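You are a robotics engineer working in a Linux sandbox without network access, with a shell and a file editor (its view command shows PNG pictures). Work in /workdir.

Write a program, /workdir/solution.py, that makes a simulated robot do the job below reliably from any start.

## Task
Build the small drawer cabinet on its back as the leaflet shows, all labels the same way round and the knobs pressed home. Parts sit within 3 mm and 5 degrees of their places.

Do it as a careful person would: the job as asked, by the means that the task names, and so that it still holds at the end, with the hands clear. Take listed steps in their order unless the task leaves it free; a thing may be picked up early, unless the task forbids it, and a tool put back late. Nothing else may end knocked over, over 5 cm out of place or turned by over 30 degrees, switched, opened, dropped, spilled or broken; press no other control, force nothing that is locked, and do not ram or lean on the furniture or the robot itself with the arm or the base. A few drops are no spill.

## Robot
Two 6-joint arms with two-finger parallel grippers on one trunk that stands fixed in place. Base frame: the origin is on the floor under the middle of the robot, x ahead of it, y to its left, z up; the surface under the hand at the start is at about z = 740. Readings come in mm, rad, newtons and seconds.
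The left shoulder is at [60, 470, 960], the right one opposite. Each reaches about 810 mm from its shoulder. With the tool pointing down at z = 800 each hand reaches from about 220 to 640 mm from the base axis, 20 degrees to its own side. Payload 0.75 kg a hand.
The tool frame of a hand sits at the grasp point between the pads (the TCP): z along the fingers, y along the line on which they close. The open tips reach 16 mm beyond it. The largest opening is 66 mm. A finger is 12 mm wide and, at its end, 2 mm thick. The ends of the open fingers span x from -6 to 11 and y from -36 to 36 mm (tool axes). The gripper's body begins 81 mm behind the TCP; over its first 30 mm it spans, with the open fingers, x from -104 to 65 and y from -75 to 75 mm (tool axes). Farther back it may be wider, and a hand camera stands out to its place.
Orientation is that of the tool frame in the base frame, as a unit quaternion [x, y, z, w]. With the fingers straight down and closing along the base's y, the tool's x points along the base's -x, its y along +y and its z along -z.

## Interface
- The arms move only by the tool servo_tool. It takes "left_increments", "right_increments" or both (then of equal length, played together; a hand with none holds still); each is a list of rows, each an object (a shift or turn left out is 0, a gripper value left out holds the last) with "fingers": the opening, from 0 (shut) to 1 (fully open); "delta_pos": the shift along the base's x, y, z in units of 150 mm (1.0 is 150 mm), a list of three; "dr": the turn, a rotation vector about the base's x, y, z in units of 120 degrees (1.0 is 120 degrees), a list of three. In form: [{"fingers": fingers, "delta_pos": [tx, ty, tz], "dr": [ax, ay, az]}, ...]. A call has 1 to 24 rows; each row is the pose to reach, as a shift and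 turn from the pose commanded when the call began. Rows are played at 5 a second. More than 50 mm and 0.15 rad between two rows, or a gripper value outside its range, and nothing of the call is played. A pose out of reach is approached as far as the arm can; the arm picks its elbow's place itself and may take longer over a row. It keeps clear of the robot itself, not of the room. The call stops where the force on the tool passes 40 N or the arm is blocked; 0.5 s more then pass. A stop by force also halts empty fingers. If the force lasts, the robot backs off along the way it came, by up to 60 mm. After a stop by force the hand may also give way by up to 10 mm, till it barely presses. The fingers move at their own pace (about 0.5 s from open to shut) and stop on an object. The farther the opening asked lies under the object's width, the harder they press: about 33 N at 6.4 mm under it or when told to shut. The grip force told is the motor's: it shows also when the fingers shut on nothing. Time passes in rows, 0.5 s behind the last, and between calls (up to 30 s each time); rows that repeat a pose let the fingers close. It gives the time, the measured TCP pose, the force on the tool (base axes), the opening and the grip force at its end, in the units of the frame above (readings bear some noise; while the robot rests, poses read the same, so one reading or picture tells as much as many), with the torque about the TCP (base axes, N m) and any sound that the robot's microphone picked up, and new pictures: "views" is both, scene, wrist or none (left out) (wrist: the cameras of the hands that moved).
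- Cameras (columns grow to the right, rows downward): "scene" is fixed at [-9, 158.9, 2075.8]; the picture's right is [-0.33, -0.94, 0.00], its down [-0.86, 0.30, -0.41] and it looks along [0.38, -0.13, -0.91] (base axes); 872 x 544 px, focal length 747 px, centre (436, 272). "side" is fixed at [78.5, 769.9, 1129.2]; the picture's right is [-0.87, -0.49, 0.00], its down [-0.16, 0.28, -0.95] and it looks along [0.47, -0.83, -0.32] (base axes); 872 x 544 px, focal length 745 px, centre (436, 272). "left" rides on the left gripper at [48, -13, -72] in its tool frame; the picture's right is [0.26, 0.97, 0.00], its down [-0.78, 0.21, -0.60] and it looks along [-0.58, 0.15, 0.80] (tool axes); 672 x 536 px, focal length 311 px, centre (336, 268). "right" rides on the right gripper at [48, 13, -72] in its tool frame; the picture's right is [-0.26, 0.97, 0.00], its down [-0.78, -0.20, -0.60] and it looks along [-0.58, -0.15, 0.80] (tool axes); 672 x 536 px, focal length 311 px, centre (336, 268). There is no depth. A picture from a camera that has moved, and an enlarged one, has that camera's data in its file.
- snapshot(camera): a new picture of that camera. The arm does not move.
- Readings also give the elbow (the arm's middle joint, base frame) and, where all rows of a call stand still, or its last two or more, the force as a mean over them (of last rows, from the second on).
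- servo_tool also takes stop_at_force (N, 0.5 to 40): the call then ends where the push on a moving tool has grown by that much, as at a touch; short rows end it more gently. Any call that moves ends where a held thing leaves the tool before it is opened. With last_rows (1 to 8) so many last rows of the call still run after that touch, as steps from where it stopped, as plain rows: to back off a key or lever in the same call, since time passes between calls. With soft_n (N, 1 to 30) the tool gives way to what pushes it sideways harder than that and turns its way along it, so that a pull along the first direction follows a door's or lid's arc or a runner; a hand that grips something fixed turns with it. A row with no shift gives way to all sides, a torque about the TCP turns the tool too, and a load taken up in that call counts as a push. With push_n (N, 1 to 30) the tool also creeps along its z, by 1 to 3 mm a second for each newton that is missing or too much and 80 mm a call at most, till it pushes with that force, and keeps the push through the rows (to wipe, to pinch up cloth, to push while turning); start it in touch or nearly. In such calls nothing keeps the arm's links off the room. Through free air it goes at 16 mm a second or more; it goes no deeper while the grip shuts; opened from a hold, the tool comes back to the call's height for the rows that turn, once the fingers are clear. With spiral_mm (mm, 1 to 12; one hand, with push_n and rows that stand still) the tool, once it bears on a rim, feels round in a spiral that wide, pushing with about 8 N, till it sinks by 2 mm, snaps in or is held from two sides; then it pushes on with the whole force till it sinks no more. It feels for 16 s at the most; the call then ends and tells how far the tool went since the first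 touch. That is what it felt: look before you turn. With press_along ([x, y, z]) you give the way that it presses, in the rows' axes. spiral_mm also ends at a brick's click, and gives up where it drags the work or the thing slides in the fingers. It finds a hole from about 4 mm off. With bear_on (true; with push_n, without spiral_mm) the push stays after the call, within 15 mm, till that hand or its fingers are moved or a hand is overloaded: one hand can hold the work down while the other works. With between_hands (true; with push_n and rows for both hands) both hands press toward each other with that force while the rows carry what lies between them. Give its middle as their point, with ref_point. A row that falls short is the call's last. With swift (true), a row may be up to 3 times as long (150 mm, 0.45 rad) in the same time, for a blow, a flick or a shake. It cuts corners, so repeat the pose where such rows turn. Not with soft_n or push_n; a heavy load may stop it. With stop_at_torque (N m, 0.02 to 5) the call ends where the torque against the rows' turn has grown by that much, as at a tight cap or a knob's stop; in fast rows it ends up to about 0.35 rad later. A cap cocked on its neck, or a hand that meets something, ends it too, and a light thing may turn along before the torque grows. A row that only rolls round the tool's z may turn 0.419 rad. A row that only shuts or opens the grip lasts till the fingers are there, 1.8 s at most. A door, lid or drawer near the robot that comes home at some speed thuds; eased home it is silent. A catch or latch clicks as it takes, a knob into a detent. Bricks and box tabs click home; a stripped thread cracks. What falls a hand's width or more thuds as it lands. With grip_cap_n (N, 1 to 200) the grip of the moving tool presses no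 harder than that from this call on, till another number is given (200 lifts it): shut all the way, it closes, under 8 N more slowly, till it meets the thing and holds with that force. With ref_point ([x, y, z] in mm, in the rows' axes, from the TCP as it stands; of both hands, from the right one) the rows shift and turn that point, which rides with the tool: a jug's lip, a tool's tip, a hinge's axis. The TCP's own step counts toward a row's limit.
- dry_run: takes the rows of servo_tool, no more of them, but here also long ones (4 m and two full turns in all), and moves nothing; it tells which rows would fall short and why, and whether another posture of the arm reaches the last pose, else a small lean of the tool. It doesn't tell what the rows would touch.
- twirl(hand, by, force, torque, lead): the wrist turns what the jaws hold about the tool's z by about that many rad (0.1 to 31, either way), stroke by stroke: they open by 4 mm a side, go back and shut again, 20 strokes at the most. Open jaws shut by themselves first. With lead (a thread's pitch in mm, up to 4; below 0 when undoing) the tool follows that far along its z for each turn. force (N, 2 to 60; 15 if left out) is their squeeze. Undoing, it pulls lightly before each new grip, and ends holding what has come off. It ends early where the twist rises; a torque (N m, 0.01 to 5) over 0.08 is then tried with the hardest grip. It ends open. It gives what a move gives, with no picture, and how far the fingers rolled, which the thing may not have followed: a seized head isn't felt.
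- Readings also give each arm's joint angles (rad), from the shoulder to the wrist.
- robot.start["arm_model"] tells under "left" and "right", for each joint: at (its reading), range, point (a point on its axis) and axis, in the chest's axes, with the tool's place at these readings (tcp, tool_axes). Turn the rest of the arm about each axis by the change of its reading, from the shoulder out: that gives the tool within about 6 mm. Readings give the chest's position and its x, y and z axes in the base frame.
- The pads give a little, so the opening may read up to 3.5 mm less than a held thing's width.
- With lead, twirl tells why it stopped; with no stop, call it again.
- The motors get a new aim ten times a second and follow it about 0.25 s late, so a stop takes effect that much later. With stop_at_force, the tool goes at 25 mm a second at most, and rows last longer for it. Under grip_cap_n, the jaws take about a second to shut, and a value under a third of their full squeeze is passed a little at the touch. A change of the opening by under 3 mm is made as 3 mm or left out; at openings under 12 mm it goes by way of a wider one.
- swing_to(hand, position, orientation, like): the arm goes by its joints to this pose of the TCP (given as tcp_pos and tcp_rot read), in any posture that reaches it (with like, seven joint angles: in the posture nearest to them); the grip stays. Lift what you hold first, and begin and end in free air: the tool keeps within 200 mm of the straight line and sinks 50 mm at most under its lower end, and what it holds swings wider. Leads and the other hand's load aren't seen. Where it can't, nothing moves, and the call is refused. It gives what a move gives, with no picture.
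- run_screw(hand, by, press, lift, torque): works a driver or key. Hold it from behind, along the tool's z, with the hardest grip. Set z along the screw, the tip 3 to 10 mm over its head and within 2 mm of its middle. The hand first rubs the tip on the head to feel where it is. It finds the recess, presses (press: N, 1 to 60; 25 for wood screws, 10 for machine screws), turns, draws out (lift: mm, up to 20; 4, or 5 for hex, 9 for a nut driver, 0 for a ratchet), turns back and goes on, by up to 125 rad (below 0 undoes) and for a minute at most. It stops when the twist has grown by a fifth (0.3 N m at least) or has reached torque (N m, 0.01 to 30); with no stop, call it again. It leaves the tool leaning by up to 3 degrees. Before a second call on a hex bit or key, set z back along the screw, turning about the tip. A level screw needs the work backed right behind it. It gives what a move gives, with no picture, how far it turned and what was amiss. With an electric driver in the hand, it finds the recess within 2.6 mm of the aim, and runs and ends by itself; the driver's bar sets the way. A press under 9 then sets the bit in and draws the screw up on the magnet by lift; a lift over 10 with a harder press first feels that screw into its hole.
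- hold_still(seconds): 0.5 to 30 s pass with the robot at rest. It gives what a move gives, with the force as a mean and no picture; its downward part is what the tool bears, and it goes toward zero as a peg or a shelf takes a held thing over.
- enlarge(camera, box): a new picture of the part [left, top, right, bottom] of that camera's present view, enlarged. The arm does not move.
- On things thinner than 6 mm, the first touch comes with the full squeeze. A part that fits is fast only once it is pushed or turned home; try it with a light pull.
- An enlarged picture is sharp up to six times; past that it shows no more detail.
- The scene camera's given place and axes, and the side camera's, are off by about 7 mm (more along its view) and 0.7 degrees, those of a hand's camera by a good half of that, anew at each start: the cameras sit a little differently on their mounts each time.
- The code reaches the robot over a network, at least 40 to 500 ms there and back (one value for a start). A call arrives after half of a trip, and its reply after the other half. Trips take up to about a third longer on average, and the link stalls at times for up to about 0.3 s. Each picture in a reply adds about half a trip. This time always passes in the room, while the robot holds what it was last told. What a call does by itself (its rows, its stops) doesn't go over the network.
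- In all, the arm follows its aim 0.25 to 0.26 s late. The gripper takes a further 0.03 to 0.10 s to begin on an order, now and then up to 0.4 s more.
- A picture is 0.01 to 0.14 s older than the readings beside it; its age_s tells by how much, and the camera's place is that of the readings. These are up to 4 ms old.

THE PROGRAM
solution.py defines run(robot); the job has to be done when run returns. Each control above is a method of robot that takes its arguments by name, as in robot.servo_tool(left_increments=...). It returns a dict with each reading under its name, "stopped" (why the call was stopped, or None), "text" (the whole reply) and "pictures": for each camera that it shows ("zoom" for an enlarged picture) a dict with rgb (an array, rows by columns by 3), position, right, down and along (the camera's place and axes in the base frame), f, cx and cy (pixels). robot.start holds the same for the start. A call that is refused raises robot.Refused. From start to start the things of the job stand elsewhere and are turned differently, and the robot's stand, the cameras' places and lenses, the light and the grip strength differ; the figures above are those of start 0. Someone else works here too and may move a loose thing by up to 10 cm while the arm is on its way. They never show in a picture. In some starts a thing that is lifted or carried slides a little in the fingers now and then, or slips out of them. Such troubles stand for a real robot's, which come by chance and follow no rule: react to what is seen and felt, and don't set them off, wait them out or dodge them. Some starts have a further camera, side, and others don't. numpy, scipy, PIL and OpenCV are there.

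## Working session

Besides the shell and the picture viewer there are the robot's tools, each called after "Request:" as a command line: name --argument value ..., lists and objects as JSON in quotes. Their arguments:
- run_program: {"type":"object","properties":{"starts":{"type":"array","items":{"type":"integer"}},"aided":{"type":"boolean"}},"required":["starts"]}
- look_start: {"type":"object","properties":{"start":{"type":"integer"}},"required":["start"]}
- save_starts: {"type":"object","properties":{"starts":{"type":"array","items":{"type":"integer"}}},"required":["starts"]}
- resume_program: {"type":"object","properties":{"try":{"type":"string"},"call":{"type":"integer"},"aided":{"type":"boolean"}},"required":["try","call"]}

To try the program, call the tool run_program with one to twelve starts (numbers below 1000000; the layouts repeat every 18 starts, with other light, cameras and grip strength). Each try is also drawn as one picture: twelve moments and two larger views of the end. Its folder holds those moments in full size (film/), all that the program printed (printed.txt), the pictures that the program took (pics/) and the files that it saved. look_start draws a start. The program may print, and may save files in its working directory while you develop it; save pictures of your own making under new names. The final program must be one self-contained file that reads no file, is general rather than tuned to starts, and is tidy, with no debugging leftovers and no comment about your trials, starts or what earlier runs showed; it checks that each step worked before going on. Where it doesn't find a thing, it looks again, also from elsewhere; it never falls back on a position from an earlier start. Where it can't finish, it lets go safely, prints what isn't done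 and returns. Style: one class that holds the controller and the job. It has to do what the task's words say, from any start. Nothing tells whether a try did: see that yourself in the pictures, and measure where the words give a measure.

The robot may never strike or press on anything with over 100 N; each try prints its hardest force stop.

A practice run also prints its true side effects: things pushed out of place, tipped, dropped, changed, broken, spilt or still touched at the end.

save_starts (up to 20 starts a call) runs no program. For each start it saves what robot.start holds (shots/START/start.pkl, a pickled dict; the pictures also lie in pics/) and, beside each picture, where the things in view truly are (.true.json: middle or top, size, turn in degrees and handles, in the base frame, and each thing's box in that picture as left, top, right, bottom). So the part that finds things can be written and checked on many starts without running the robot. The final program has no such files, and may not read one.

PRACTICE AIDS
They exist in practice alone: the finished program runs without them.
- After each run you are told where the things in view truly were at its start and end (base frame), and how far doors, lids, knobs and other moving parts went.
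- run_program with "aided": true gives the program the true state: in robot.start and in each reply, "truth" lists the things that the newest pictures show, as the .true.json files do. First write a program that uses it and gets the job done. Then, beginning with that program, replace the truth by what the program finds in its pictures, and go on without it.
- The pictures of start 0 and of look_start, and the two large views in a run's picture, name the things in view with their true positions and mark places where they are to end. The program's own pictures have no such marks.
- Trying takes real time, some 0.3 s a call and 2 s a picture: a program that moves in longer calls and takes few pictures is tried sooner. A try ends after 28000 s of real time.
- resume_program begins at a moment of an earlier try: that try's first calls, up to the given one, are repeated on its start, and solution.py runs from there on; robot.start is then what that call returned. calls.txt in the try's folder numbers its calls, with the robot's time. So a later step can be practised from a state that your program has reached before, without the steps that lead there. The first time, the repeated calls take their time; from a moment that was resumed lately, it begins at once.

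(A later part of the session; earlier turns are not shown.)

```bash
cd /workdir && cat p/d_see.py p/e_find.py
```

```text
    # ------------------------------------------------------------------------ pictures

    @staticmethod
    def camera_pose(picture):
        axes = np.column_stack([picture["right"], picture["down"], picture["along"]])
        return pose(spin(unspin(axes)), picture["position"])

    @staticmethod
    def lens(picture):
        return np.array([[picture["f"], 0, picture["cx"] - 0.5], [0, picture["f"], picture["cy"] - 0.5], [0, 0, 1]])

    @staticmethod
    def project(lens, camera, points):
        rays = apply(inv(camera), points) @ lens.T
        return rays[..., :2] / np.maximum(rays[..., 2:], 1.0)

    def shoot(self, arm, points=None):
        """A view from the arm's camera, enlarged around these points if any are given."""
        share = 1.0
        if points is not None:
            pixels = np.clip(self.project(arm.lens, arm.tool.local @ arm.mount, points), 0, arm.frame)
            share = max(((np.ptp(pixels, axis=0) + 30) / arm.frame).max(), 0.25)
        if share < 0.85:
            size = arm.frame * share
            corner = np.clip((pixels.min(0) + pixels.max(0) - size) / 2, 0, arm.frame - size)
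            box = np.r_[corner, corner + size].astype(int).tolist()
            picture = self.robot.enlarge(camera=arm.name, box=box)["pictures"]["zoom"]
        else:
            picture = self.robot.snapshot(camera=arm.name)["pictures"][arm.name]
        told = self.inverse(arm, self.camera_pose(picture) @ inv(arm.told_mount))
        arm.q = told + arm.offsets
        arm.tool.local = self.tool_at(arm, arm.q)
        lens = self.lens(picture)
        zoom = lens[0, 0] / arm.lens[0, 0]
        rgb = np.asarray(picture["rgb"], np.uint8)
        arms = [np.delete(self.arm_boxes(arm, arm.q), -4, 0), self.arm_boxes(self.other(arm), self.other(arm).q)]
        return self.node(arm.tool.local @ arm.mount, rgb=rgb, lens=lens, zoom=zoom, told=told,
                         hands={a.name: a.tool.local for a in self.arms},
                         smooth=cv2.GaussianBlur(rgb.astype(np.float32), (0, 0), 0.7),
                         screens=grown(np.concatenate(arms), 1.0))

    def look(self, arm, points, azimuths=range(0, 360, 30), elevations=(55, 70, 85), distances=(220, 280),
             cost=None, share=0.8):
        """Takes the hand's camera to where it sees most of these points, and returns its view."""
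        centre = (points.min(0) + points.max(0)) / 2
        azimuth, elevation, distance, roll = grid(azimuths, elevations, distances, range(0, 360, 20))
        cameras = (flat(*centre, azimuth) @ turn(Y, 90 - elevation) @ shift(z=distance)
                   @ turn(X, 180) @ turn(Z, roll) @ turn(X, -19))
        qs = self.angles(arm, cameras @ inv(arm.mount))
        pixels = self.project(arm.lens, cameras, points)
        framed = ((pixels > 12) & (pixels < arm.frame - 12)).all(-1)
        costs = (abs(qs - arm.q) * (1, 1, 1, 0.5, 0.5, 0.25)).sum(1) if cost is None else cost(qs, cameras)
        costs = costs + 3 * (1 - framed.mean(1)) - 0.5 * self.ease(arm, qs)
        options = np.nonzero((self.ease(arm, qs) > 0.05) & (framed.mean(1) >= share))[0]
        options = options[np.argsort(costs[options])][:1500]
        solid = [self.world(t) @ t.shape.solid for t in self.things]
        solid.append(self.arm_boxes(self.other(arm), self.other(arm).q))
        ranked = []
        for some in np.array_split(options, len(options) // 50 + 1):
            if len(ranked) >= 25 or not len(some):
                break
            for k in some[self.clearance(arm, qs[some]) > 20]:
                screens = np.concatenate(solid + [np.delete(self.arm_boxes(arm, qs[k]), -4, 0)])
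                seen = (framed[k] & ~hidden(at(cameras[k]), points, screens)).mean()
                if seen >= share:
                    ranked.append((costs[k] - 3 * seen, k))
        for _, k in sorted(ranked)[:3]:
            path = self.route(arm, qs[k])
            if path is not None:
                self.travel(arm, qs[k], path)
                return self.shoot(arm)
        return None

    # ------------------------------------------------------------------------ fitting edges

    def edge_samples(self, view, thing, screens, width):
        """Searches the picture across each visible bit of the thing's edges."""
        camera, shape, T = self.world(view), thing.shape, self.world(thing, view)
        points = apply(T, shape.points)
        pixels = self.project(view.lens, camera, points)
        keep = np.nonzero(((pixels > 3) & (pixels < np.array(view.rgb.shape[1::-1]) - 4)).all(1))[0]
        keep = keep[~hidden(at(camera), points[keep], screens)]
        if not len(keep):
            return None
        points, pixels = points[keep], pixels[keep]
        along, bright = (self.project(view.lens, camera, points + 0.1 * d[keep] @ T[:3, :3].T) - pixels
                         for d in (shape.along, shape.bright))
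        along /= norm(along)[:, None] + 1e-12
        across = along[:, ::-1] * (1, -1)
        sign = np.sign((bright * across).sum(1))[:, None]
        steps = np.arange(-width - 1, width + 2)
        profile = 0
        for aside in (-1.5, 0, 1.5):
            line = (pixels[:, None] + steps[:, None] * across[:, None] + aside * along[:, None]).astype(np.float32)
            profile = profile + cv2.remap(view.smooth, line, None, cv2.INTER_LINEAR, borderMode=cv2.BORDER_REPLICATE)
        slope = (profile[:, 2:] - profile[:, :-2]) / 6
        slope = np.where(sign != 0, np.maximum(slope.mean(2) * sign, 0), np.sqrt((slope ** 2).mean(2)))
        before, after = np.roll(slope, 1, 1), np.roll(slope, -1, 1)
        peak = (slope >= before) & (slope > after) & (slope > 2.5)
        peak[:, [0, -1]] = False
        place = steps[1:-1] + peak * 0.5 * (before - after) / np.minimum(before - 2 * slope + after, -1e-6)
        index = np.arange(2 * width + 1)
        lower = np.maximum.accumulate(np.where(peak, index, -999), 1)
        upper = np.minimum.accumulate(np.where(peak, index, 999)[:, ::-1], 1)[:, ::-1]
        nearest = np.clip(np.where(index - lower <= upper - index, lower, upper), 0, 2 * width)
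        local = apply(inv(camera), points)
        pull = np.c_[across, -(across * local[:, :2]).sum(1) / local[:, 2]] * view.lens[0, 0] / local[:, 2:]
        return Record(view=view, thing=thing, index=keep, points=points, pull=pull @ camera[:3, :3].T,
                      place=np.take_along_axis(place, nearest, 1),
                      weight=np.take_along_axis(peak * slope / (slope + 10), nearest, 1))

    def fit(self, views, things, free, rounds=NEAR, among=()):
        """Moves the free nodes, given with their freedoms, until the things' edges match the views.

        Leaves in each thing the share of its visible edges that match, and returns the information matrix.
        """
        priors = [node.local for node, _ in free]
        sigma = np.concatenate([s for _, s in free])
        stiffness = np.diag(sigma ** -2.0)
        everything = {id(t): t for t in [*self.things, *things, *among]}.values()
        for thing in things:
            thing.match, thing.shown = 0.0, 0
        for width, guesses, spread, tolerances in rounds:
            found = []
            for view in views:
                screens = np.concatenate([self.world(t, view) @ t.shape.solid for t in everything] + [view.screens])
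                found += [s for s in (self.edge_samples(view, t, screens, width) for t in things) if s]
            if not found:
                return stiffness
            J = np.vstack([np.hstack([
                (self.rides_on(s.thing, node) - self.rides_on(s.view, node))
                * np.hstack([s.pull @ T[:3, :3], np.cross(s.points - at(T), s.pull) @ T[:3, :3]])
                for node, T in ((n, self.world(n, s.view)) for n, _ in free)]) for s in found])
            place, weight = np.vstack([s.place for s in found]), np.vstack([s.weight for s in found])
            prior = np.concatenate([untwist(inv(node.local) @ p) for (node, _), p in zip(free, priors)])
            x = self.random.normal(size=(guesses, len(sigma))) * sigma * spread * (np.arange(guesses) > 0)[:, None]
            for tolerance in tolerances + (None,):
                moved = x @ J.T
                cell = np.arange(len(J)), np.clip(np.rint(moved).astype(int) + width, 0, 2 * width)
                miss, strength = place[cell] - moved, weight[cell]
                if tolerance:
                    w = strength * np.maximum(0, 1 - (miss / tolerance) ** 2) ** 2 / (tolerance ** 2 / 4 + 0.25)
                    information = np.array([(J.T * row) @ J for row in w]) + stiffness
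                    x = x + np.linalg.solve(information, ((w * miss) @ J + (prior - x) @ stiffness)[..., None])[..., 0]
            agreement = strength * np.maximum(0, 1 - (miss / tolerances[-1]) ** 2)
            best = (agreement.sum(1) - 0.5 * (((x - prior) / sigma) ** 2).sum(1)).argmax()
            for (node, _), six in zip(free, x[best].reshape(-1, 6)):
                node.local = node.local @ twist(six)
        owners = np.concatenate([[id(s.thing)] * len(s.points) for s in found])
        for thing in things:
            hits = agreement[best][owners == id(thing)] > 0.1
            thing.match, thing.shown = hits.sum() / max(len(hits), 1), len(hits)
        return information[best]

    # ------------------------------------------------------------------------ searching

    def veiled(self, view, image, screens):
        """The image with what these boxes cover marked as unknown."""
        height, width = image.shape[:2]
        v, u = grid(np.arange(0, height, 4) + 1.5, np.arange(0, width, 4) + 1.5)
        camera = self.world(view)
        far = apply(camera, 900 * np.c_[u, v, np.ones(len(u))] @ np.linalg.inv(view.lens).T)
        mask = hidden(at(camera), far, screens).reshape(-(-height // 4), -1).repeat(4, 0).repeat(4, 1)
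        mask = cv2.dilate(mask[:height, :width].astype(np.uint8), np.ones((5, 5), np.uint8))
        return np.where(mask, np.nan, image).astype(np.float32)

    def brightness(self, view, blur):
        red = cv2.GaussianBlur(view.smooth[..., 0], (0, 0), blur * view.zoom)
        return self.veiled(view, 2.5 * np.log(red + 10), view.screens)

    def lookup(self, view, image, poses, points):
        """The image's values where the points of each pose appear."""
        cameras = (view.lens @ (inv(self.world(view)) @ poses)[:, :3]).astype(np.float32)
        rays = (cameras.reshape(-1, 4) @ np.c_[points, np.ones(len(points))].T.astype(np.float32))
        rays = rays.reshape(len(poses), 3, -1)
        depth = np.maximum(rays[:, 2], 1)
        return cv2.remap(image, rays[:, 0] / depth, rays[:, 1] / depth, cv2.INTER_NEAREST, borderValue=np.nan)

    def contrast(self, views, images, poses, pairs):
        """For each pose, how much brighter the first point of each pair is than the second (-1 to 1)."""
        total = np.zeros(len(poses))
        for view, image in zip(views, images):
            for k in range(0, len(poses), 8000):
                values = self.lookup(view, image, poses[k:k + 8000], pairs.reshape(-1, 3))
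                total[k:k + 8000] += np.nansum(np.clip(values[:, ::2] - values[:, 1::2], -1, 1), 1)
        return total / len(pairs) / len(views)

    def climb(self, score, T, sigma, rounds=5, count=200):
        """Improves a pose by random steps that shrink."""
        for k in range(rounds):
            steps = self.random.normal(size=(count, 6)) * sigma * 0.7 ** k
            steps[0] = 0
            values = score(T @ twist(steps))
            T = T @ twist(steps[values.argmax()])
        return T, values.max()

    def peaks(self, score, poses, sigma, count, apart=25.0):
        """The best few distinct poses, improved, with their scores, best first."""
        values, found = score(poses), []
        for _ in range(count):
            best = poses[values.argmax()]
            values[(norm(at(poses) - at(best)) < apart) & (norm((poses - best)[:, :3, 0]) < 0.4)] = -np.inf
            found.append(self.climb(score, best, sigma))
        return sorted(found, key=lambda f: -f[1])

    # ------------------------------------------------------------------------ calibration

    def search_board(self, view):
        """Poses at which the board may lie in this view, best first."""
        pairs = [((x, s * 92, 12), (x, s * 107, 12)) for x in range(-80, 81, 16) for s in (-1, 1)]
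        for y, s in zip(*grid(range(-80, 81, 20), (-1, 1))):
            pairs += [((s * 106, y, 12), (s * 119, y, 12)), ((s * 84, y, 12), (s * GROOVE_X, y, 12))]
        pairs, images = np.array(pairs, float), [self.brightness(view, 2.5)]
        x, y, angle = grid(range(250, 680, 8), range(-280, 220, 8), range(0, 180, 6))
        found = self.peaks(lambda poses: self.contrast([view], images, poses, pairs),
                           flat(x, y, TABLE, angle), freedom(6, 0.04, 8), 4)
        return [T for T, _ in found]

    @staticmethod
    def weights(information):
        spread = 0.25 * np.linalg.inv(information) + np.diag(freedom(0.3, 0.0012) ** 2)
        return np.linalg.inv(np.linalg.cholesky(spread))

    def sight_fingertips(self, arm, views):
        """Measures the camera's pose against the open fingers, the only things that stay dark in all views."""
        view = self.node(arm.mount, lens=arm.lens, rgb=views[0].rgb, screens=np.zeros((0, 4, 4)),
                         smooth=np.percentile([v.smooth for v in views], 80, axis=0).astype(np.float32))
        tips = self.node(np.eye(4), shape=FINGERTIPS)
        information = self.fit([view], [tips], [(view, freedom(4, 0.008, 8))], WIDE)
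        if tips.match > 0.6:
            arm.tips_sighting = Record(seen=view.local, weights=self.weights(information))
            if self.solve_calibration() is None:
                arm.tips_sighting = None

    def sight_board(self, arm, view, guesses, rounds):
        """Measures the camera's pose against the board, as one more fact for the calibration."""
        best, kept = None, self.board.local
        for T in guesses:
            self.board.local = T
            camera = view.local
            information = self.fit([view], [self.board], [(view, freedom(8, 0.03))], rounds)
            if self.board.match > 0.6 and self.board.shown > 150 and (best is None or self.board.match > best[0]):
                best = self.board.match, T, inv(T) @ view.local, information
            view.local = camera
        self.board.local = kept
        if best is None:
            return False
        _, T, seen, information = best
        if not self.sightings:
            self.board.local = flat(*at(T)[:2], TABLE, heading(T[:3, 0]))
        elif T[:3, 0] @ kept[:3, 0] < 0:
            seen = turn(Z, 180) @ seen
        self.sightings.append(Record(arm=arm, told=view.told, seen=seen, weights=self.weights(information)))
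        if self.solve_calibration() is None:
            self.sightings.pop()
            return False
        return True

    def solve_calibration(self):
        """Finds each arm's joint offsets, camera mount and base, and the board, from all sightings."""
        sigma = np.tile(np.r_[OFFSET_SPREAD, freedom(2.5, 0.005, 5), freedom(2, 0.004, 3, 0.006)], 2)
        board = self.board.local

        def unpack(x, arm):
            offsets, mount, base = (x[3:] * sigma).reshape(2, 3, 6)[int(arm is self.right)]
            about = pose(place=arm.shoulder)
            return offsets, arm.told_mount @ twist(mount), about @ twist(base) @ inv(about)

        def misfit(x):
            out = [x[3:]]
            for arm in self.arms:
                own = [s for s in self.sightings if s.arm is arm]
                if own:
                    offsets, mount, base = unpack(x, arm)
                    cameras = base @ self.forward(arm, np.array([s.told for s in own]) + offsets) @ mount
                    seen = board @ flat(x[0], x[1], 0, x[2]) @ np.array([s.seen for s in own])
                    out += [s.weights @ e for s, e in zip(own, untwist(inv(seen) @ cameras))]
                    if arm.tips_sighting:
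                        out.append(arm.tips_sighting.weights @ untwist(inv(arm.tips_sighting.seen) @ mount))
            return np.concatenate(out)

        x = least_squares(misfit, np.zeros(39), max_nfev=30).x
        if abs(misfit(x)).max() > 6:
            return None
        self.board.local = board @ flat(x[0], x[1], 0, x[2])
        for arm in self.arms:
            told, aim = arm.q - arm.offsets, arm.aim - arm.offsets
            arm.offsets, arm.mount, arm.base = unpack(x, arm)
            arm.q, arm.aim = told + arm.offsets, aim + arm.offsets
            arm.tool.local = self.tool_at(arm, arm.q)
        return misfit(x)

    def calibrate(self):
        """The arms are degrees off their readings: each looks at the board from many postures."""
        self.board = self.add_thing("board", BOARD, flat(450, -40, TABLE, 0))
        for arm in self.arms:
            self.park(self.other(arm))
            tried, seen = [], 0
            while seen < 8 and len(tried) < 16:
                points = apply(self.board.local @ shift(z=1), BOARD.points[::8])
                if tried:
                    def cost(qs, cameras):
                        return -3 * norm((qs[:, None] - np.array(tried)) * (2, 1.5, 1, 1, 1, 0.5)).min(1)
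                    view = self.look(arm, points, elevations=(45, 60, 75, 88), distances=(220, 270, 330),
                                     cost=cost, share=0.6)
                else:
                    view = self.look(arm, points, elevations=(65, 75), distances=(330,), share=0.6)
                tried.append(arm.q)
                if view and (seen and self.sight_board(arm, view, [self.board.local], WIDE)
                             or self.sight_board(arm, view, self.search_board(view), WIDE)):
                    seen += 1
                    self.album.append((arm, view))
            if seen < 4:
                raise Setback(f"the {arm.name} camera does not find the board")
            self.sight_fingertips(arm, [view for owner, view in self.album if owner is arm])

    # ------------------------------------------------------------------------ finding things

    def look_round(self, arm, spots):
        """Views of these patches of the table, each from a direction not used for it yet."""
        views = []
        self.park(self.other(arm))
        for x, y in spots:
            centre = np.array([x, y, TABLE + 50])
            used = [at(v.local) - centre for v in views[-2:]] or [Z]
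            used = np.array(used) / norm(used)[:, None]

            def cost(qs, cameras):
                ways = (at(cameras) - centre) / norm(at(cameras) - centre)[:, None]
                return 0.5 * abs(qs - arm.q).sum(1) + 8 * np.maximum((ways @ used.T).max(1), 0.85) - 2 * ways[:, 2]
            view = self.look(arm, centre + CUBE[::2] * (90, 90, 0), elevations=(50, 62, 75, 88),
                             distances=(260, 310), cost=cost, share=0.7)
            views += [view] if view else []
        return views


    def find_rack(self, views):
        """Finds the rack by the bright top edges of its panels, and tells the panels apart by their marks."""
        pairs = [((x, y, 98), (x, y + s * 11, 98)) for x, y, s in zip(*grid(range(-80, 81, 20), RACK_SLOTS, (-1, 1)))]
        pairs += [((s * 83, y, 98), (s * 103, y, 98)) for y in RACK_SLOTS for s in (-1, 1)] * 2
        pairs, images = np.array(pairs, float), [self.brightness(view, 2.0) for view in views]
        x, y, angle = grid(range(330, 620, 12), range(80, 420, 5), range(-40, 41, 4))
        found = self.peaks(lambda poses: self.contrast(views, images, poses, pairs),
                           flat(x, y, TABLE, angle), freedom(4, 0.03, 4, 0.001), 3)
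        images, wanted = [self.brightness(view, 0.3) for view in views], [SIDE] * 2 + [PLAIN] * 3 + [SLOTTED, UPRIGHT]
        for T, _ in found:
            rack = self.node(T)
            slots = [self.node(shift(y=y, z=RACK_FLOOR), rack, shape=PLAIN) for y in RACK_SLOTS]
            self.fit(views, slots, [(rack, freedom(8, 0.02, 3, 0.005))] + [(v, freedom(1, 0.003)) for v in views[1:]])
            table = []
            for slot in slots:
                options = {}
                for shape, angle in (PLAIN, 0), (SLOTTED, 0), (UPRIGHT, 0), (SIDE, 0), (SIDE, 180):
                    panel = self.node(self.world(slot) @ turn(Z, angle), shape=shape)
                    self.fit(views, [panel], [(panel, np.array([3, 0.7, 0.7, 0.01, 0.002, 0.005]))],
                             among=[s for s in slots if s is not slot])
                    panel.score = 2 * panel.match + self.contrast(views, images, panel.local[None], shape.marks)[0]
                    options.setdefault(shape.kind, []).append(panel)
                table.append([max(options[shape.kind], key=lambda p: p.score) for shape in wanted])
            rows, columns = linear_sum_assignment([[-panel.score for panel in row] for row in table])
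            panels = [table[r][c] for r, c in zip(rows, columns)]
            if min(panel.match for panel in panels) > 0.6:
                self.rack = self.add_thing("rack", RACK, rack.local)
                self.panels = [self.add_thing(p.shape.kind, p.shape, p.local) for p in panels]
                return True
        return False
```

```bash
cd /workdir && cat p/f_hand.py p/z_run.py devkit.py x/e3.py x/e4.py x/e6.py x/e9.py x/e8.py
```

```text
    # ------------------------------------------------------------------------ taking hold

    def plan_grip(self, arm, thing, grips, ways, extra=0.0):
        """The best grip for taking the thing through one of these lists of poses: (grip, which list, merit)."""
        starts, ends = self.world(thing) @ grips.poses, np.asarray(ways)[:, None] @ grips.poses[:, None]
        qs = self.angles(arm, np.array([starts, starts @ shift(z=-APPROACH), shift(z=60) @ starts]))
        ease = np.minimum(self.ease(arm, qs).min(0), self.ease(arm, self.angles(arm, ends)).min(-1))
        merit = np.where(ease > 0, 2 * np.minimum(ease, 0.6) + 0.3 * ease - grips.cost, -np.inf) - np.c_[extra + np.zeros(len(ends))]
        hand, others = self.hand_boxes(grips.opening), self.obstacles(skip=[thing])
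        room = np.minimum(gap(starts[:, None] @ hand, others), gap(starts[:, None] @ PALM, self.world(thing) @ thing.shape.hull))
        merit += np.where(room > 1.5, 0.1 * np.minimum(room, 8), -np.inf)
        best = None, None, -np.inf
        for w, g in zip(*np.unravel_index(np.argsort(-merit, None)[:60], merit.shape)):
            if merit[w, g] > best[2]:
                room = gap(ends[w, g][:, None] @ hand, others).min()
                if room > 1.5 and merit[w, g] + 0.1 * min(room - 8, 0) > best[2]:
                    best = Record(**vars(grips), pose=grips.poses[g]), w, merit[w, g] + 0.1 * min(room - 8, 0)
        return best

    def take(self, arm, thing, grip):
        arm.fingers = FULL_OPENING
        self.travel(arm, self.angles(arm, self.world(thing) @ grip.pose @ shift(z=-APPROACH)))
        view = self.shoot(arm)
        self.fit([view], [thing], [(thing, freedom(3, 0.01, 2, 0.005))])
        if thing.match < 0.5:
            raise Setback(f"the {thing.name} is not where it was")
        T = self.world(thing) @ grip.pose
        near = T @ shift(z=-grip.near)
        self.glide(arm, near, fingers=grip.opening)
        self.settle(arm, near, tolerance=grip.tolerance)
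        self.glide(arm, T, stride=4, free=False)
        if norm(at(arm.tool.local) - at(T)) > 3:
            raise Setback(f"the fingers do not get round the {thing.name}")
        self.set_fingers(arm, 0)
        if not grip.width - 4.5 < arm.opening < grip.width + 3:
            raise Setback(f"the fingers missed the {thing.name}")
        arm.held, thing.parent, thing.local = thing, arm.tool, inv(grip.pose)
        return view

    def carry(self, arm, *poses, **options):
        """Moves the held thing along straight lines through these poses."""
        return self.glide(arm, *(T @ inv(arm.held.local) for T in poses), **options)

    def let_go(self, arm, opening, parent=None):
        thing = arm.held
        self.attach(thing, parent)
        arm.held = None
        self.set_fingers(arm, opening)
        self.glide(arm, arm.tool.local @ shift(z=-40))

    # ------------------------------------------------------------------------ fitting parts in

    @staticmethod
    def leaning(shape, signs, steps):
        """Poses of a part, counted from its place, that lead with one bottom corner.

        Each step gives how far the part dips toward that corner lengthwise and crosswise and swings
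        about it (degrees), and the corner's shift outward, lengthwise and crosswise, and upward (mm).
        """
        (sx, sy), (pitch, roll, swing, x, y, z) = signs, np.transpose(steps)
        corner = shift(*(shape.size[:2] / 2 * signs))
        return flat(0, 0, z, 0) @ shift(sx * x, sy * y) @ corner @ turn(Z, swing) @ turn(Y, sx * pitch) @ turn(X, -sy * roll) @ inv(corner)

    def cabinet(self):
        return [t for t in self.things if self.rides_on(t, self.board)]

    def views_of(self, arm, points, count, **options):
        """Views of these points from directions that differ, each placed against the cabinet, and their close-ups."""
        centre, views, close_ups = points.mean(0), [], []

        def cost(qs, cameras):
            ways = (at(cameras) - centre) / norm(at(cameras) - centre)[:, None]
            alike = [ways @ (at(v.local) - centre) / norm(at(v.local) - centre) for v in views]
            return 0.2 * abs(qs - arm.q).sum(1) + 6 * np.max(alike + [np.full(len(qs), 0.6)], 0)
        for _ in range(count):
            view = self.look(arm, points, azimuths=range(0, 360, 20), cost=cost, **options)
            if view:
                views.append(view)
                close_ups.append(self.shoot(arm, points))
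                self.attach(close_ups[-1], view)
                self.fit([view], self.cabinet(), [(view, freedom(3, 0.008))])
        return views, close_ups

    def watch(self, arm, target):
        """The other hand's camera measures the held thing against the cabinet."""
        thing = arm.held
        self.fit([self.shoot(arm)], self.cabinet(), [(self.board, freedom(3, 0.01, 1, 0.002))])
        rim = np.array([(x, y, 0) for x in np.linspace(-1, 1, 7) for y in (-1, 1)]) * (thing.shape.size / 2 + 1.5)
        points = np.concatenate([apply(self.world(thing), np.concatenate([rim, rim + Z * 40])), apply(target, rim)])
        views, close_ups = self.views_of(self.other(arm), points, 2, elevations=(20, 30, 40, 50),
                                         distances=(200, 240, 290), share=0.4)
        self.fit(views, [thing], [(thing, freedom(2, 0.008))])
        self.fit(views + close_ups, [thing] + self.cabinet(),
                 [(thing, freedom(2, 0.008))] + [(v, freedom(1, 0.003)) for v in views], FINE)
        return views + close_ups

def run(robot):
    CabinetBuilder(robot).build()


# ============================================================================ DEV ONLY
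import pickle, time, os, traceback, glob
np.set_printoptions(precision=2, suppress=True, linewidth=200)
class Spy:
    def __init__(s, robot, n=0):
        s.r, s.start, s.Refused, s.n, s.log, s.truth, s.clock = robot, robot.start, robot.Refused, n, [], {}, 0
        s.note(robot.start)
    def note(s, r):
        s.clock = r.get('clock', s.clock)
        if r.get('truth'): s.truth = r['truth']
    def __getattr__(s, name):
        def call(**kw):
            s.n += 1
            r = getattr(s.r, name)(**kw); s.note(r)
            s.log.append(dict(n=s.n, name=name, r={k: v for k, v in r.items() if k not in ('pictures', 'arm_model')}))
            if r.get('stopped'): print(f'[{s.n}] STOPPED', r['stopped'])
            for line in r['text'].split('\n'):
                if line.strip() and line.split(':')[0] not in r and 'picture' not in line and not r.get('stopped'): print(f'[{s.n}] text:', line[:200])
            return r
        return call
def strip(v):
    d = dict(vars(v)); d.pop('smooth', None); d['rgb'] = cv2.imencode('.png', d['rgb'])[1]; d['local'] = d['local'] if d['parent'] is None else d['parent'].local @ d['local']; d['parent'] = None; return d
def unstrip(d):
    v = Record(**d); v.rgb = cv2.imdecode(d['rgb'], 1); v.smooth = cv2.GaussianBlur(v.rgb.astype(np.float32), (0, 0), 0.7); return v
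def montage(name, ims, nc=2, sc=1.0):
    ims = [cv2.resize(i, None, fx=sc, fy=sc, interpolation=cv2.INTER_AREA) if sc != 1 else i for i in ims]
    h = max(i.shape[0] for i in ims); w = max(i.shape[1] for i in ims); W = np.zeros((h * ((len(ims) + nc - 1) // nc), w * nc, 3), np.uint8)
    for k, i in enumerate(ims): W[(k // nc) * h:(k // nc) * h + i.shape[0], (k % nc) * w:(k % nc) * w + i.shape[1]] = i
    cv2.imwrite(name, W[..., ::-1])
SHAPES = {k: v for k, v in list(globals().items()) if isinstance(v, Record) and hasattr(v, 'hull')}
class Pk(pickle.Pickler):
    def persistent_id(s, o):
        for k, v in SHAPES.items():
            if o is v: return ('shape', k)
    def reducer_override(s, o):
        return NotImplemented
class Upk(pickle.Unpickler):
    def persistent_load(s, p): return SHAPES[p[1]]
class Dev(CabinetBuilder):
    def say(s, *a): print(f'[{s.robot.n} t={s.robot.clock:.0f} cpu={time.process_time():.0f}]', *a, flush=True)
    def play(s, arm, path, *a, **k):
        q0=arm.q; r=CabinetBuilder.play(s, arm, path, *a, **k)
        s.robot.log[-1]['m']=dict(arm=arm.name,sent=arm.sent,read=arm.q-arm.offsets,q0=q0-arm.offsets,slack=arm.slack,aim=arm.aim-arm.offsets,held=bool(arm.held))
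        return r
    def checkpoint(s, name, **extra):
        d = {k: v for k, v in vars(s).items() if k != 'robot'}; d['_n'] = s.robot.n; d['_x'] = extra; d['_truth'] = s.robot.truth
        with open(f'ck_{name}.pkl', 'wb') as f: Pk(f).dump(d)
        s.say('checkpoint', name)
    @classmethod
    def restore(cls, path, robot=None):
        s = cls.__new__(cls); s.__dict__.update(Upk(open(path, 'rb')).load())
        s.robot = Spy(robot, s._n) if robot else Record(n=0, clock=0)
        if not (abs(s.room - WALL).max((1, 2)) < 1).any(): s.room = np.concatenate([s.room, WALL])
        return s
    def draw(s, view, things=None, scale=1, screens=False):
        im = cv2.resize(view.rgb, None, fx=scale, fy=scale, interpolation=cv2.INTER_CUBIC)
        things = s.things if things is None else things
        solid = np.concatenate([s.world(t, view) @ t.shape.solid for t in list(s.things) + list(things)] + [view.screens])
        for t in things:
            e = s.edge_samples(view, t, solid, 3)
            if e:
                ok = (abs(e.place[:, 3]) < 1.3) & (e.weight[:, 3] > 0)
                for p, o in zip(s.project(view.lens, s.world(view), e.points), ok):
                    cv2.circle(im, tuple(int(((c + .5) * scale - .5) * 16) for c in p), 14, (255, 0, 255) if o else (0, 255, 255), -1, cv2.LINE_AA, 4)
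        if screens:
            for box in apply(inv(s.world(view)) @ view.screens, CUBE):
                if box[:, 2].min() > 3:
                    p = box @ view.lens.T; cv2.polylines(im, [cv2.convexHull((p[:, :2] / p[:, 2:] * scale).astype(np.int32))], True, (255, 128, 0), 1)
        return im
def run(robot):
    d = Dev.restore(RESUME, robot) if RESUME else Dev(Spy(robot))
    try: experiment(d)
    except Exception: traceback.print_exc(); d.say('FAILED'); d.checkpoint('fail')
    pickle.dump(d.robot.log, open('log.pkl', 'wb'))
RESUME = None
def experiment(d):
    L,R=d.left,d.right
    if not RESUME:
        d.calibrate(); d.album=[]
        r=d.solve_calibration(); d.say('cal',len(d.sightings),abs(r).max(),at(d.board.local),[a.tips_sighting and untwist(inv(a.tips_sighting.seen)@a.mount) for a in d.arms],untwist(inv(L.told_mount)@L.mount))
        d.park(d.right)
        pts=np.array([470,240,836])+CUBE[::2]*(100,120,0)
        V=[d.look(d.left,pts,elevations=(75,88),distances=(240,280),share=0.7)]
        q0=d.left.q
        V.append(d.look(d.left,pts,elevations=(65,75,88),distances=(240,280),share=0.7,cost=lambda qs,c:-np.minimum(abs(qs[:,5]-q0[5]),1.5)*2))
        d.say(d.find_rack(V))
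        d.unexplored=boxes((570,1000,-230,330,TABLE,1100),(180,1000,-900,-150,TABLE,850))
        d.checkpoint('rack')
    if d.board.local[0,1]<0: d.board.local=d.board.local@turn(Z,180)
    B=d.board; goal=flat(335,5,TABLE,-103)
    g=pinches(range(-70,71,10),(-25,-15,0,15,25),BOARD_TOP-0.5,10.7,17.5,12,0.7); g.poses=flat(-105.2,0,0,90)@g.poses
    grip,home,merit=d.plan_grip(L,B,g,[goal],(0,30))
    d.say(at(grip.pose),grip.pose[:3,2],merit)
    v=d.take(L,B,grip); d.say('opening',L.opening,B.match)
    ims=[d.draw(v,[])]
    ims.append(d.shoot(L).rgb)
    d.glide(L,goal@grip.pose,stride=4,free=False)
    d.say('at',at(d.world(B)),heading(d.world(B)[:3,0]),d.robot.log[-1]['r']['left_contact_force'],L.opening)
    ims.append(d.shoot(L).rgb)
    d.set_fingers(L,16.5); d.attach(B,None); L.held=None
    d.glide(L,L.tool.local@shift(z=-60)); d.set_fingers(L,66)
    w=d.shoot(L); B.local=flat(*at(B.local)[:2],TABLE,heading(B.local[:3,0]))
    d.fit([w],[B],[(B,freedom(10,.1,1,.003))],WIDE); d.say('seen',at(B.local),heading(B.local[:3,0]),B.match)
    ims.append(d.draw(w))
    montage('e2.png',ims)
    d.checkpoint('moved')
SIDE_STEPS=[(4,14,-5,-4,13),(4,14,-5,-4,4),(4,14,2.5,2.5,2.5),(4,0,2,1.5,0),(0,0,1.5,0,-2.5),(0,0,0,0,-3)]
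SG=[(a,b) for a in (-1,1) for b in (-1,1)]
def rel(d,t,home): return untwist(inv(d.board.local@home)@d.world(t))*[1,1,1,57.3,57.3,57.3]
def experiment(d):
    L,R=d.left,d.right; ims=[]
    for side,s in ((d.panels[1],1),(d.panels[5],-1)):
        home=flat(s*95.5,0,4,s*90)
        ways=[d.leaning(SIDE,sg,SIDE_STEPS) for sg in SG]
        grip,w,merit=d.plan_grip(L,side,pinches(range(-40,41,10),range(-35,36,5),96-14,9,24),d.board.local@home@np.array(ways))
        d.say(at(grip.pose),grip.pose[:3,2],merit,SG[w]); way=ways[w]
        d.take(L,side,grip)
        d.glide(L,shift(z=60)@L.tool.local)
        d.travel(L,d.angles(L,shift(z=12)@d.board.local@home@way[0]@inv(side.local)))
        before=side.local; V=d.watch(L,d.board.local@home@shift(z=9))
        d.say('in hand',untwist(inv(before)@side.local)*[1,1,1,57,57,57],side.match,d.board.match)
        ims+=[d.draw(V[0])]
        P=d.board.local@home@way
        d.carry(L,P[0]); d.settle(L,P[0]@inv(side.local),apply(side.local,[(-89,0,0),(89,0,0)]))
        corner=np.r_[SIDE.size[:2]/2*SG[w],0]
        for k in range(1,len(P)):
            r=d.carry(L,P[k],stride=2,free=False)
            d.say(k,rel(d,side,home),apply(inv(d.board.local@home)@d.world(side),corner)[0]-corner,r['left_contact_force'])
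            if k in (2,3,5): ims.append(d.shoot(R,apply(d.board.local@home,[(-95,0,0),(95,0,0),(0,0,30)])).rgb)
        d.let_go(L,24,d.board); side.local=home
        v=d.shoot(R); d.fit([v],[side,d.board],[(side,freedom(2,.02)),(v,freedom(3,.01))]); d.say('placed',rel(d,side,home),side.match); side.local=home
    montage('e2.png',ims,4,0.7)
    d.checkpoint('sides')
def rel(d,t,home): return untwist(inv(d.board.local@home)@d.world(t))*[1,1,1,57.3,57.3,57.3]
def swayed(d,arm,poses,pivot,sways):
    wrist=apply(inv(arm.held.local),(0,0,-200))[0]
    axis=(pivot-wrist)/norm(pivot-wrist)
    lever=np.cross(axis,-pivot*(1,1,0)-wrist)[1]
    about=pose(place=wrist)
    return poses@about@pose(spin(np.outer(sways,axis)/lever))@inv(about)
def leans(d,obs):
    v=d.shoot(obs); sides=[t for t in d.cabinet() if t.shape is SIDE]; homes=[t.local for t in sides]
    d.fit([v],d.cabinet(),[(v,freedom(2,.006))])
    for t in sides: d.fit([v],[t],[(t,np.array([.3,.3,.1,.04,.002,.003]))])
    d.fit([v],d.cabinet(),[(v,freedom(1,.003))]+[(t,np.array([.3,.3,.1,.02,.002,.003])) for t in sides],FINE)
    out=[-apply(inv(h)@t.local,[(0,0,96)])[0,1] for t,h in zip(sides,homes)]; im=d.draw(v,d.cabinet())
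    for t,h in zip(sides,homes): t.local=h
    return np.array(out),im
def experiment(d):
    L,R=d.left,d.right; ims=[]; rng=np.random.default_rng(1)
    for p,y in ((0,-81),(3,-27),(6,81),(2,27)):
        t=d.panels[p]; s=1
        def place(x,za):
            return shift(s*x,0,88+za+5.5)@turn(Y,s*np.degrees(11/187))
        homes=[flat(0,y,12,a) for a in (0,180)]
        xs=[x for x in range(-40,41,10) if p!=2 or abs(x)>15]
        grip,w,merit=d.plan_grip(L,t,pinches(xs,range(-35,36,5),88-14,6,22),d.board.local@np.array(homes)[:,None]@np.array([shift(z=95),shift(z=45),shift()]))
        home=homes[w]
        d.take(L,t,grip)
        d.glide(L,shift(z=60)@L.tool.local)
        d.travel(L,d.angles(L,d.board.local@home@place(-1.8,22)@inv(t.local)))
        d.carry(L,d.board.local@home@place(-1.8,12),stride=3)
        before=t.local; V=d.watch(L,d.board.local@home@shift(z=89))
        d.say('in hand',untwist(inv(before)@t.local)*[1,1,1,57,57,57],round(t.match,2),'leans',leans(d,R)[0])
        H=d.board.local@home; A=s*93.5*X
        ends=lambda: apply(inv(H)@d.world(t),[A,-A])-[A,-A]-88*Z
        for trial in range(7):
            off=H@flat(0,rng.normal()*.6*(trial<3),0,rng.normal()*.3*(trial<3)); out=[]
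            k=np.arange(1,21); ok=True
            for i,x,z0 in ((0,-1.8,0),(1,2.0,-11)):
                if i==0: d.carry(L,off@place(x,z0+12),stride=2)
                else: d.carry(L,off@place(x,z0+6),stride=1,free=False)
                d.carry(L,off@place(x,z0+(6 if i==0 else 4)),stride=1.5); d.carry(L,off@place(x,z0+2),stride=1.5); out.append(ends()[i])
                d.carry(L,*swayed(d,L,between(off@place(x,z0+2),off@place(x,z0-3),k/20),A*(2*i-1),1.8*np.sin(k*np.pi/4)),off@place(x,z0-5),free=False); out.append(ends()[i])
                if ends()[i,2]>-2.5: ok=False; break
            if ok: d.carry(L,off@shift(z=88-18),off@shift(z=58),stride=2,free=False)
            le,im=leans(d,R)
            d.say(ok,'off',apply(inv(H)@off,[A,-A])[:,1].round(1),*np.round(out,1),'deep',ends().ravel().round(1),'leans',le.round(1))
            if trial==3 or le.sum()>2 or not ok: ims.append(im)
            if trial>=3 and ok and le.sum()<2.2: break
            d.carry(L,H@shift(z=88+10),H@place(-1.8,18),stride=5,free=False)
        else: break
        montage('e2.png',ims,4,0.7)
        d.carry(L,H@shift(z=-1),stride=4,free=False); d.say('z-1',rel(d,t,home))
        d.let_go(L,24,d.board); t.local=home
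    d.checkpoint('panels')
def rel(d,t,home): return untwist(inv(d.board.local@home)@d.world(t))*[1,1,1,57.3,57.3,57.3]
def swayed(d,arm,poses,pivot,sways):
    wrist=apply(inv(arm.held.local),(0,0,-200))[0]
    axis=(pivot-wrist)/norm(pivot-wrist)
    lever=np.cross(axis,-pivot*(1,1,0)-wrist)[1]
    about=pose(place=wrist)
    return poses@about@pose(spin(np.outer(sways,axis)/lever))@inv(about)
def overlaps(d,arm,views,zooms):
    t=arm.held; sides=[q for q in d.cabinet() if q.shape is SIDE]; kept=[q.local for q in sides+[t]]
    for q in sides: d.fit(views,[q],[(q,np.array([.3,.3,.1,.04,.002,.003]))])
    d.fit(views,[t],[(t,freedom(1,.008))])
    I=d.fit(views+zooms,d.cabinet()+[t],[(q,np.array([.3,.3,.1,.02,.002,.003])) for q in sides]+[(t,freedom(1,.008))]+[(v,freedom(1,.003)) for v in views],FINE)
    ends=apply(d.world(t,views[-1]),[(-93.5,0,0),(93.5,0,0)])
    out=[4.5-apply(inv(d.world(q)),ends)[:,1].min() for q in sides]
    le=[-apply(inv(h)@q.local,[(0,0,96)])[0,1] for q,h in zip(sides,kept)]; m=[q.match for q in sides+[t]]
    im=d.draw(zooms[-1],d.cabinet()+[t])
    for q,h in zip(sides+[t],kept): q.local=h
    return np.array(out),np.array(le),np.array(m),im
def experiment(d):
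    L,R=d.left,d.right; ims=[]; rng=np.random.default_rng(1)
    for p,y in ((0,-81),(3,-27),(6,81),(2,27)):
        t=d.panels[p]; s=1
        def place(x,za):
            return shift(s*x,0,88+za+5.5)@turn(Y,s*np.degrees(11/187))
        homes=[flat(0,y,12,a) for a in (0,180)]
        xs=[x for x in range(-40,41,10) if p!=2 or abs(x)>15]
        grip,w,merit=d.plan_grip(L,t,pinches(xs,range(-35,36,5),88-14,6,22),d.board.local@np.array(homes)[:,None]@np.array([shift(z=95),shift(z=45),shift()]))
        home=homes[w]
        d.take(L,t,grip)
        d.glide(L,shift(z=60)@L.tool.local)
        d.travel(L,d.angles(L,d.board.local@home@place(-1.8,22)@inv(t.local)))
        d.carry(L,d.board.local@home@place(-1.8,12),stride=3)
        before=t.local; V=d.watch(L,d.board.local@home@shift(z=89))
        d.say('in hand',untwist(inv(before)@t.local)*[1,1,1,57,57,57],round(t.match,2),w)
        H=d.board.local@home; A=s*93.5*X
        ends=lambda: apply(inv(H)@d.world(t),[A,-A])-[A,-A]-88*Z
        pts=np.concatenate([apply(H,[(sx*xx,yy,zz)]) for sx in (-1,1) for xx,yy,zz in [(96,8,89),(96,-8,89),(96,0,100),(96,0,130)]]+[apply(d.board.local,[(sx*96,yy,101) for sx in (-1,1) for yy in (-80,-40,0,40,80)])])
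        for trial in range(5):
            xa,xb=((-3.5,1.5),(-1.5,3.5),(-3.5,3.5),(-1.5,1.5),(-1.5,1.5))[trial]
            k=np.arange(1,25); ok=True; out=[]; sway=2.0*np.sin(k*np.pi/6)
            for i,x,z0,x2 in ((0,xa,0,0.5),(1,xb,-11,-0.3)):
                if i==0: d.carry(L,H@place(x,z0+12),stride=2)
                else: d.carry(L,H@place(x,z0+6),stride=1,free=False)
                d.carry(L,H@place(x,z0+(6 if i==0 else 4)),stride=1.5); d.carry(L,H@place(x,z0+2),stride=1.5); out.append(ends()[i])
                d.carry(L,*swayed(d,L,between(H@place(x,z0+2),H@place(x,z0-4),k/24),A*(2*i-1),sway),free=False); out.append(ends()[i])
                if ends()[i,2]>-1.5: ok=False; break
                d.carry(L,H@place(x2,z0-4.5),stride=1,free=False)
                d.carry(L,*swayed(d,L,H@place(x2,z0-4.5),A*(2*i-1),sway),free=False); out.append(ends()[i])
            if ok: d.carry(L,H@shift(z=88-14),H@shift(z=88-20),stride=2,free=False)
            if trial==0: V,Zs=d.views_of(R,pts,1,elevations=(35,50,65),distances=(220,260,300),share=0.6)
            else:
                V=[d.shoot(R)]; Zs=[d.shoot(R,pts)]; d.attach(Zs[0],V[0]); d.fit(V,d.cabinet(),[(V[0],freedom(3,.008))])
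            ov,le,m,im=overlaps(d,L,V,Zs)
            d.say(ok,*np.round(out,1),'deep',ends()[:,:2].ravel().round(1),'OV',ov.round(1),'lean',le.round(1),m)
            if trial==0 or ov.min()<1.2: ims.append(im)
            if trial>=3 and ok and ov.min()>1.2: break
            d.carry(L,H@shift(z=88+10),H@place(-1.8,18),stride=5,free=False)
        else: break
        montage('e2.png',ims,4,0.7)
        d.carry(L,H@shift(z=-1),stride=4,free=False); d.say('z-1',rel(d,t,home))
        d.let_go(L,24,d.board); t.local=home
    d.checkpoint('panels')
def experiment(d):
    L=d.left; import sys
    for x0,y0 in ((265,15),(400,-10)):
      H=flat(x0,y0,865,-100); G=shift(0,0,86)@turn(Y,0 if x0<300 else -20)@turn(Y,180); A=93.5*X
      def place(x,za): return H@shift(x,0,za+5.5)@turn(Y,3.4)
      if d.ease(L,d.angles(L,place(0,0)@G))<0: G=shift(0,0,86)@turn(Y,20)@turn(Y,180)
      d.travel(L,d.angles(L,place(-1.8,22)@G)); print(L.q)
      for name,lim,fr in (('old',45,0),('slow',None,0),('slow+F',None,1)):
        d.lim=lim; FRICTION[0]=np.array((2.2,0,7.5,2.5,3.3,2) if fr else (2.2,0,5.8,2,2.4,2))*1e-3; SAG[0]=np.array((0,3.1,-9.3,0,1,0) if fr else (0,3.1,-8,0,-1,0))*1e-3
        E=[]
        for rep in range(2):
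            for P,st,free in ((place(-1.8,12),2,1),(place(-1.8,6),1.5,1),(place(-1.8,2),1.5,1),(place(-1.8,-5),1,0),(place(2,-5),1,0),(place(2,-9),1.5,1),(place(2,-15),1,0),(place(0,-15),1,0),(H@shift(z=-14),2,0),(H@shift(z=-30),2,0),(place(-1.8,22),5,0)):
                d.glide(L,P@G,stride=st,free=free)
                E.append(apply(inv(P)@L.tool.local@inv(G),[A])[0]-A)
        E=np.array(E); print(name,'rms',np.sqrt((E**2).mean(0)),'t',d.robot.clock); print(E.T[[0,2]].round(1))
```

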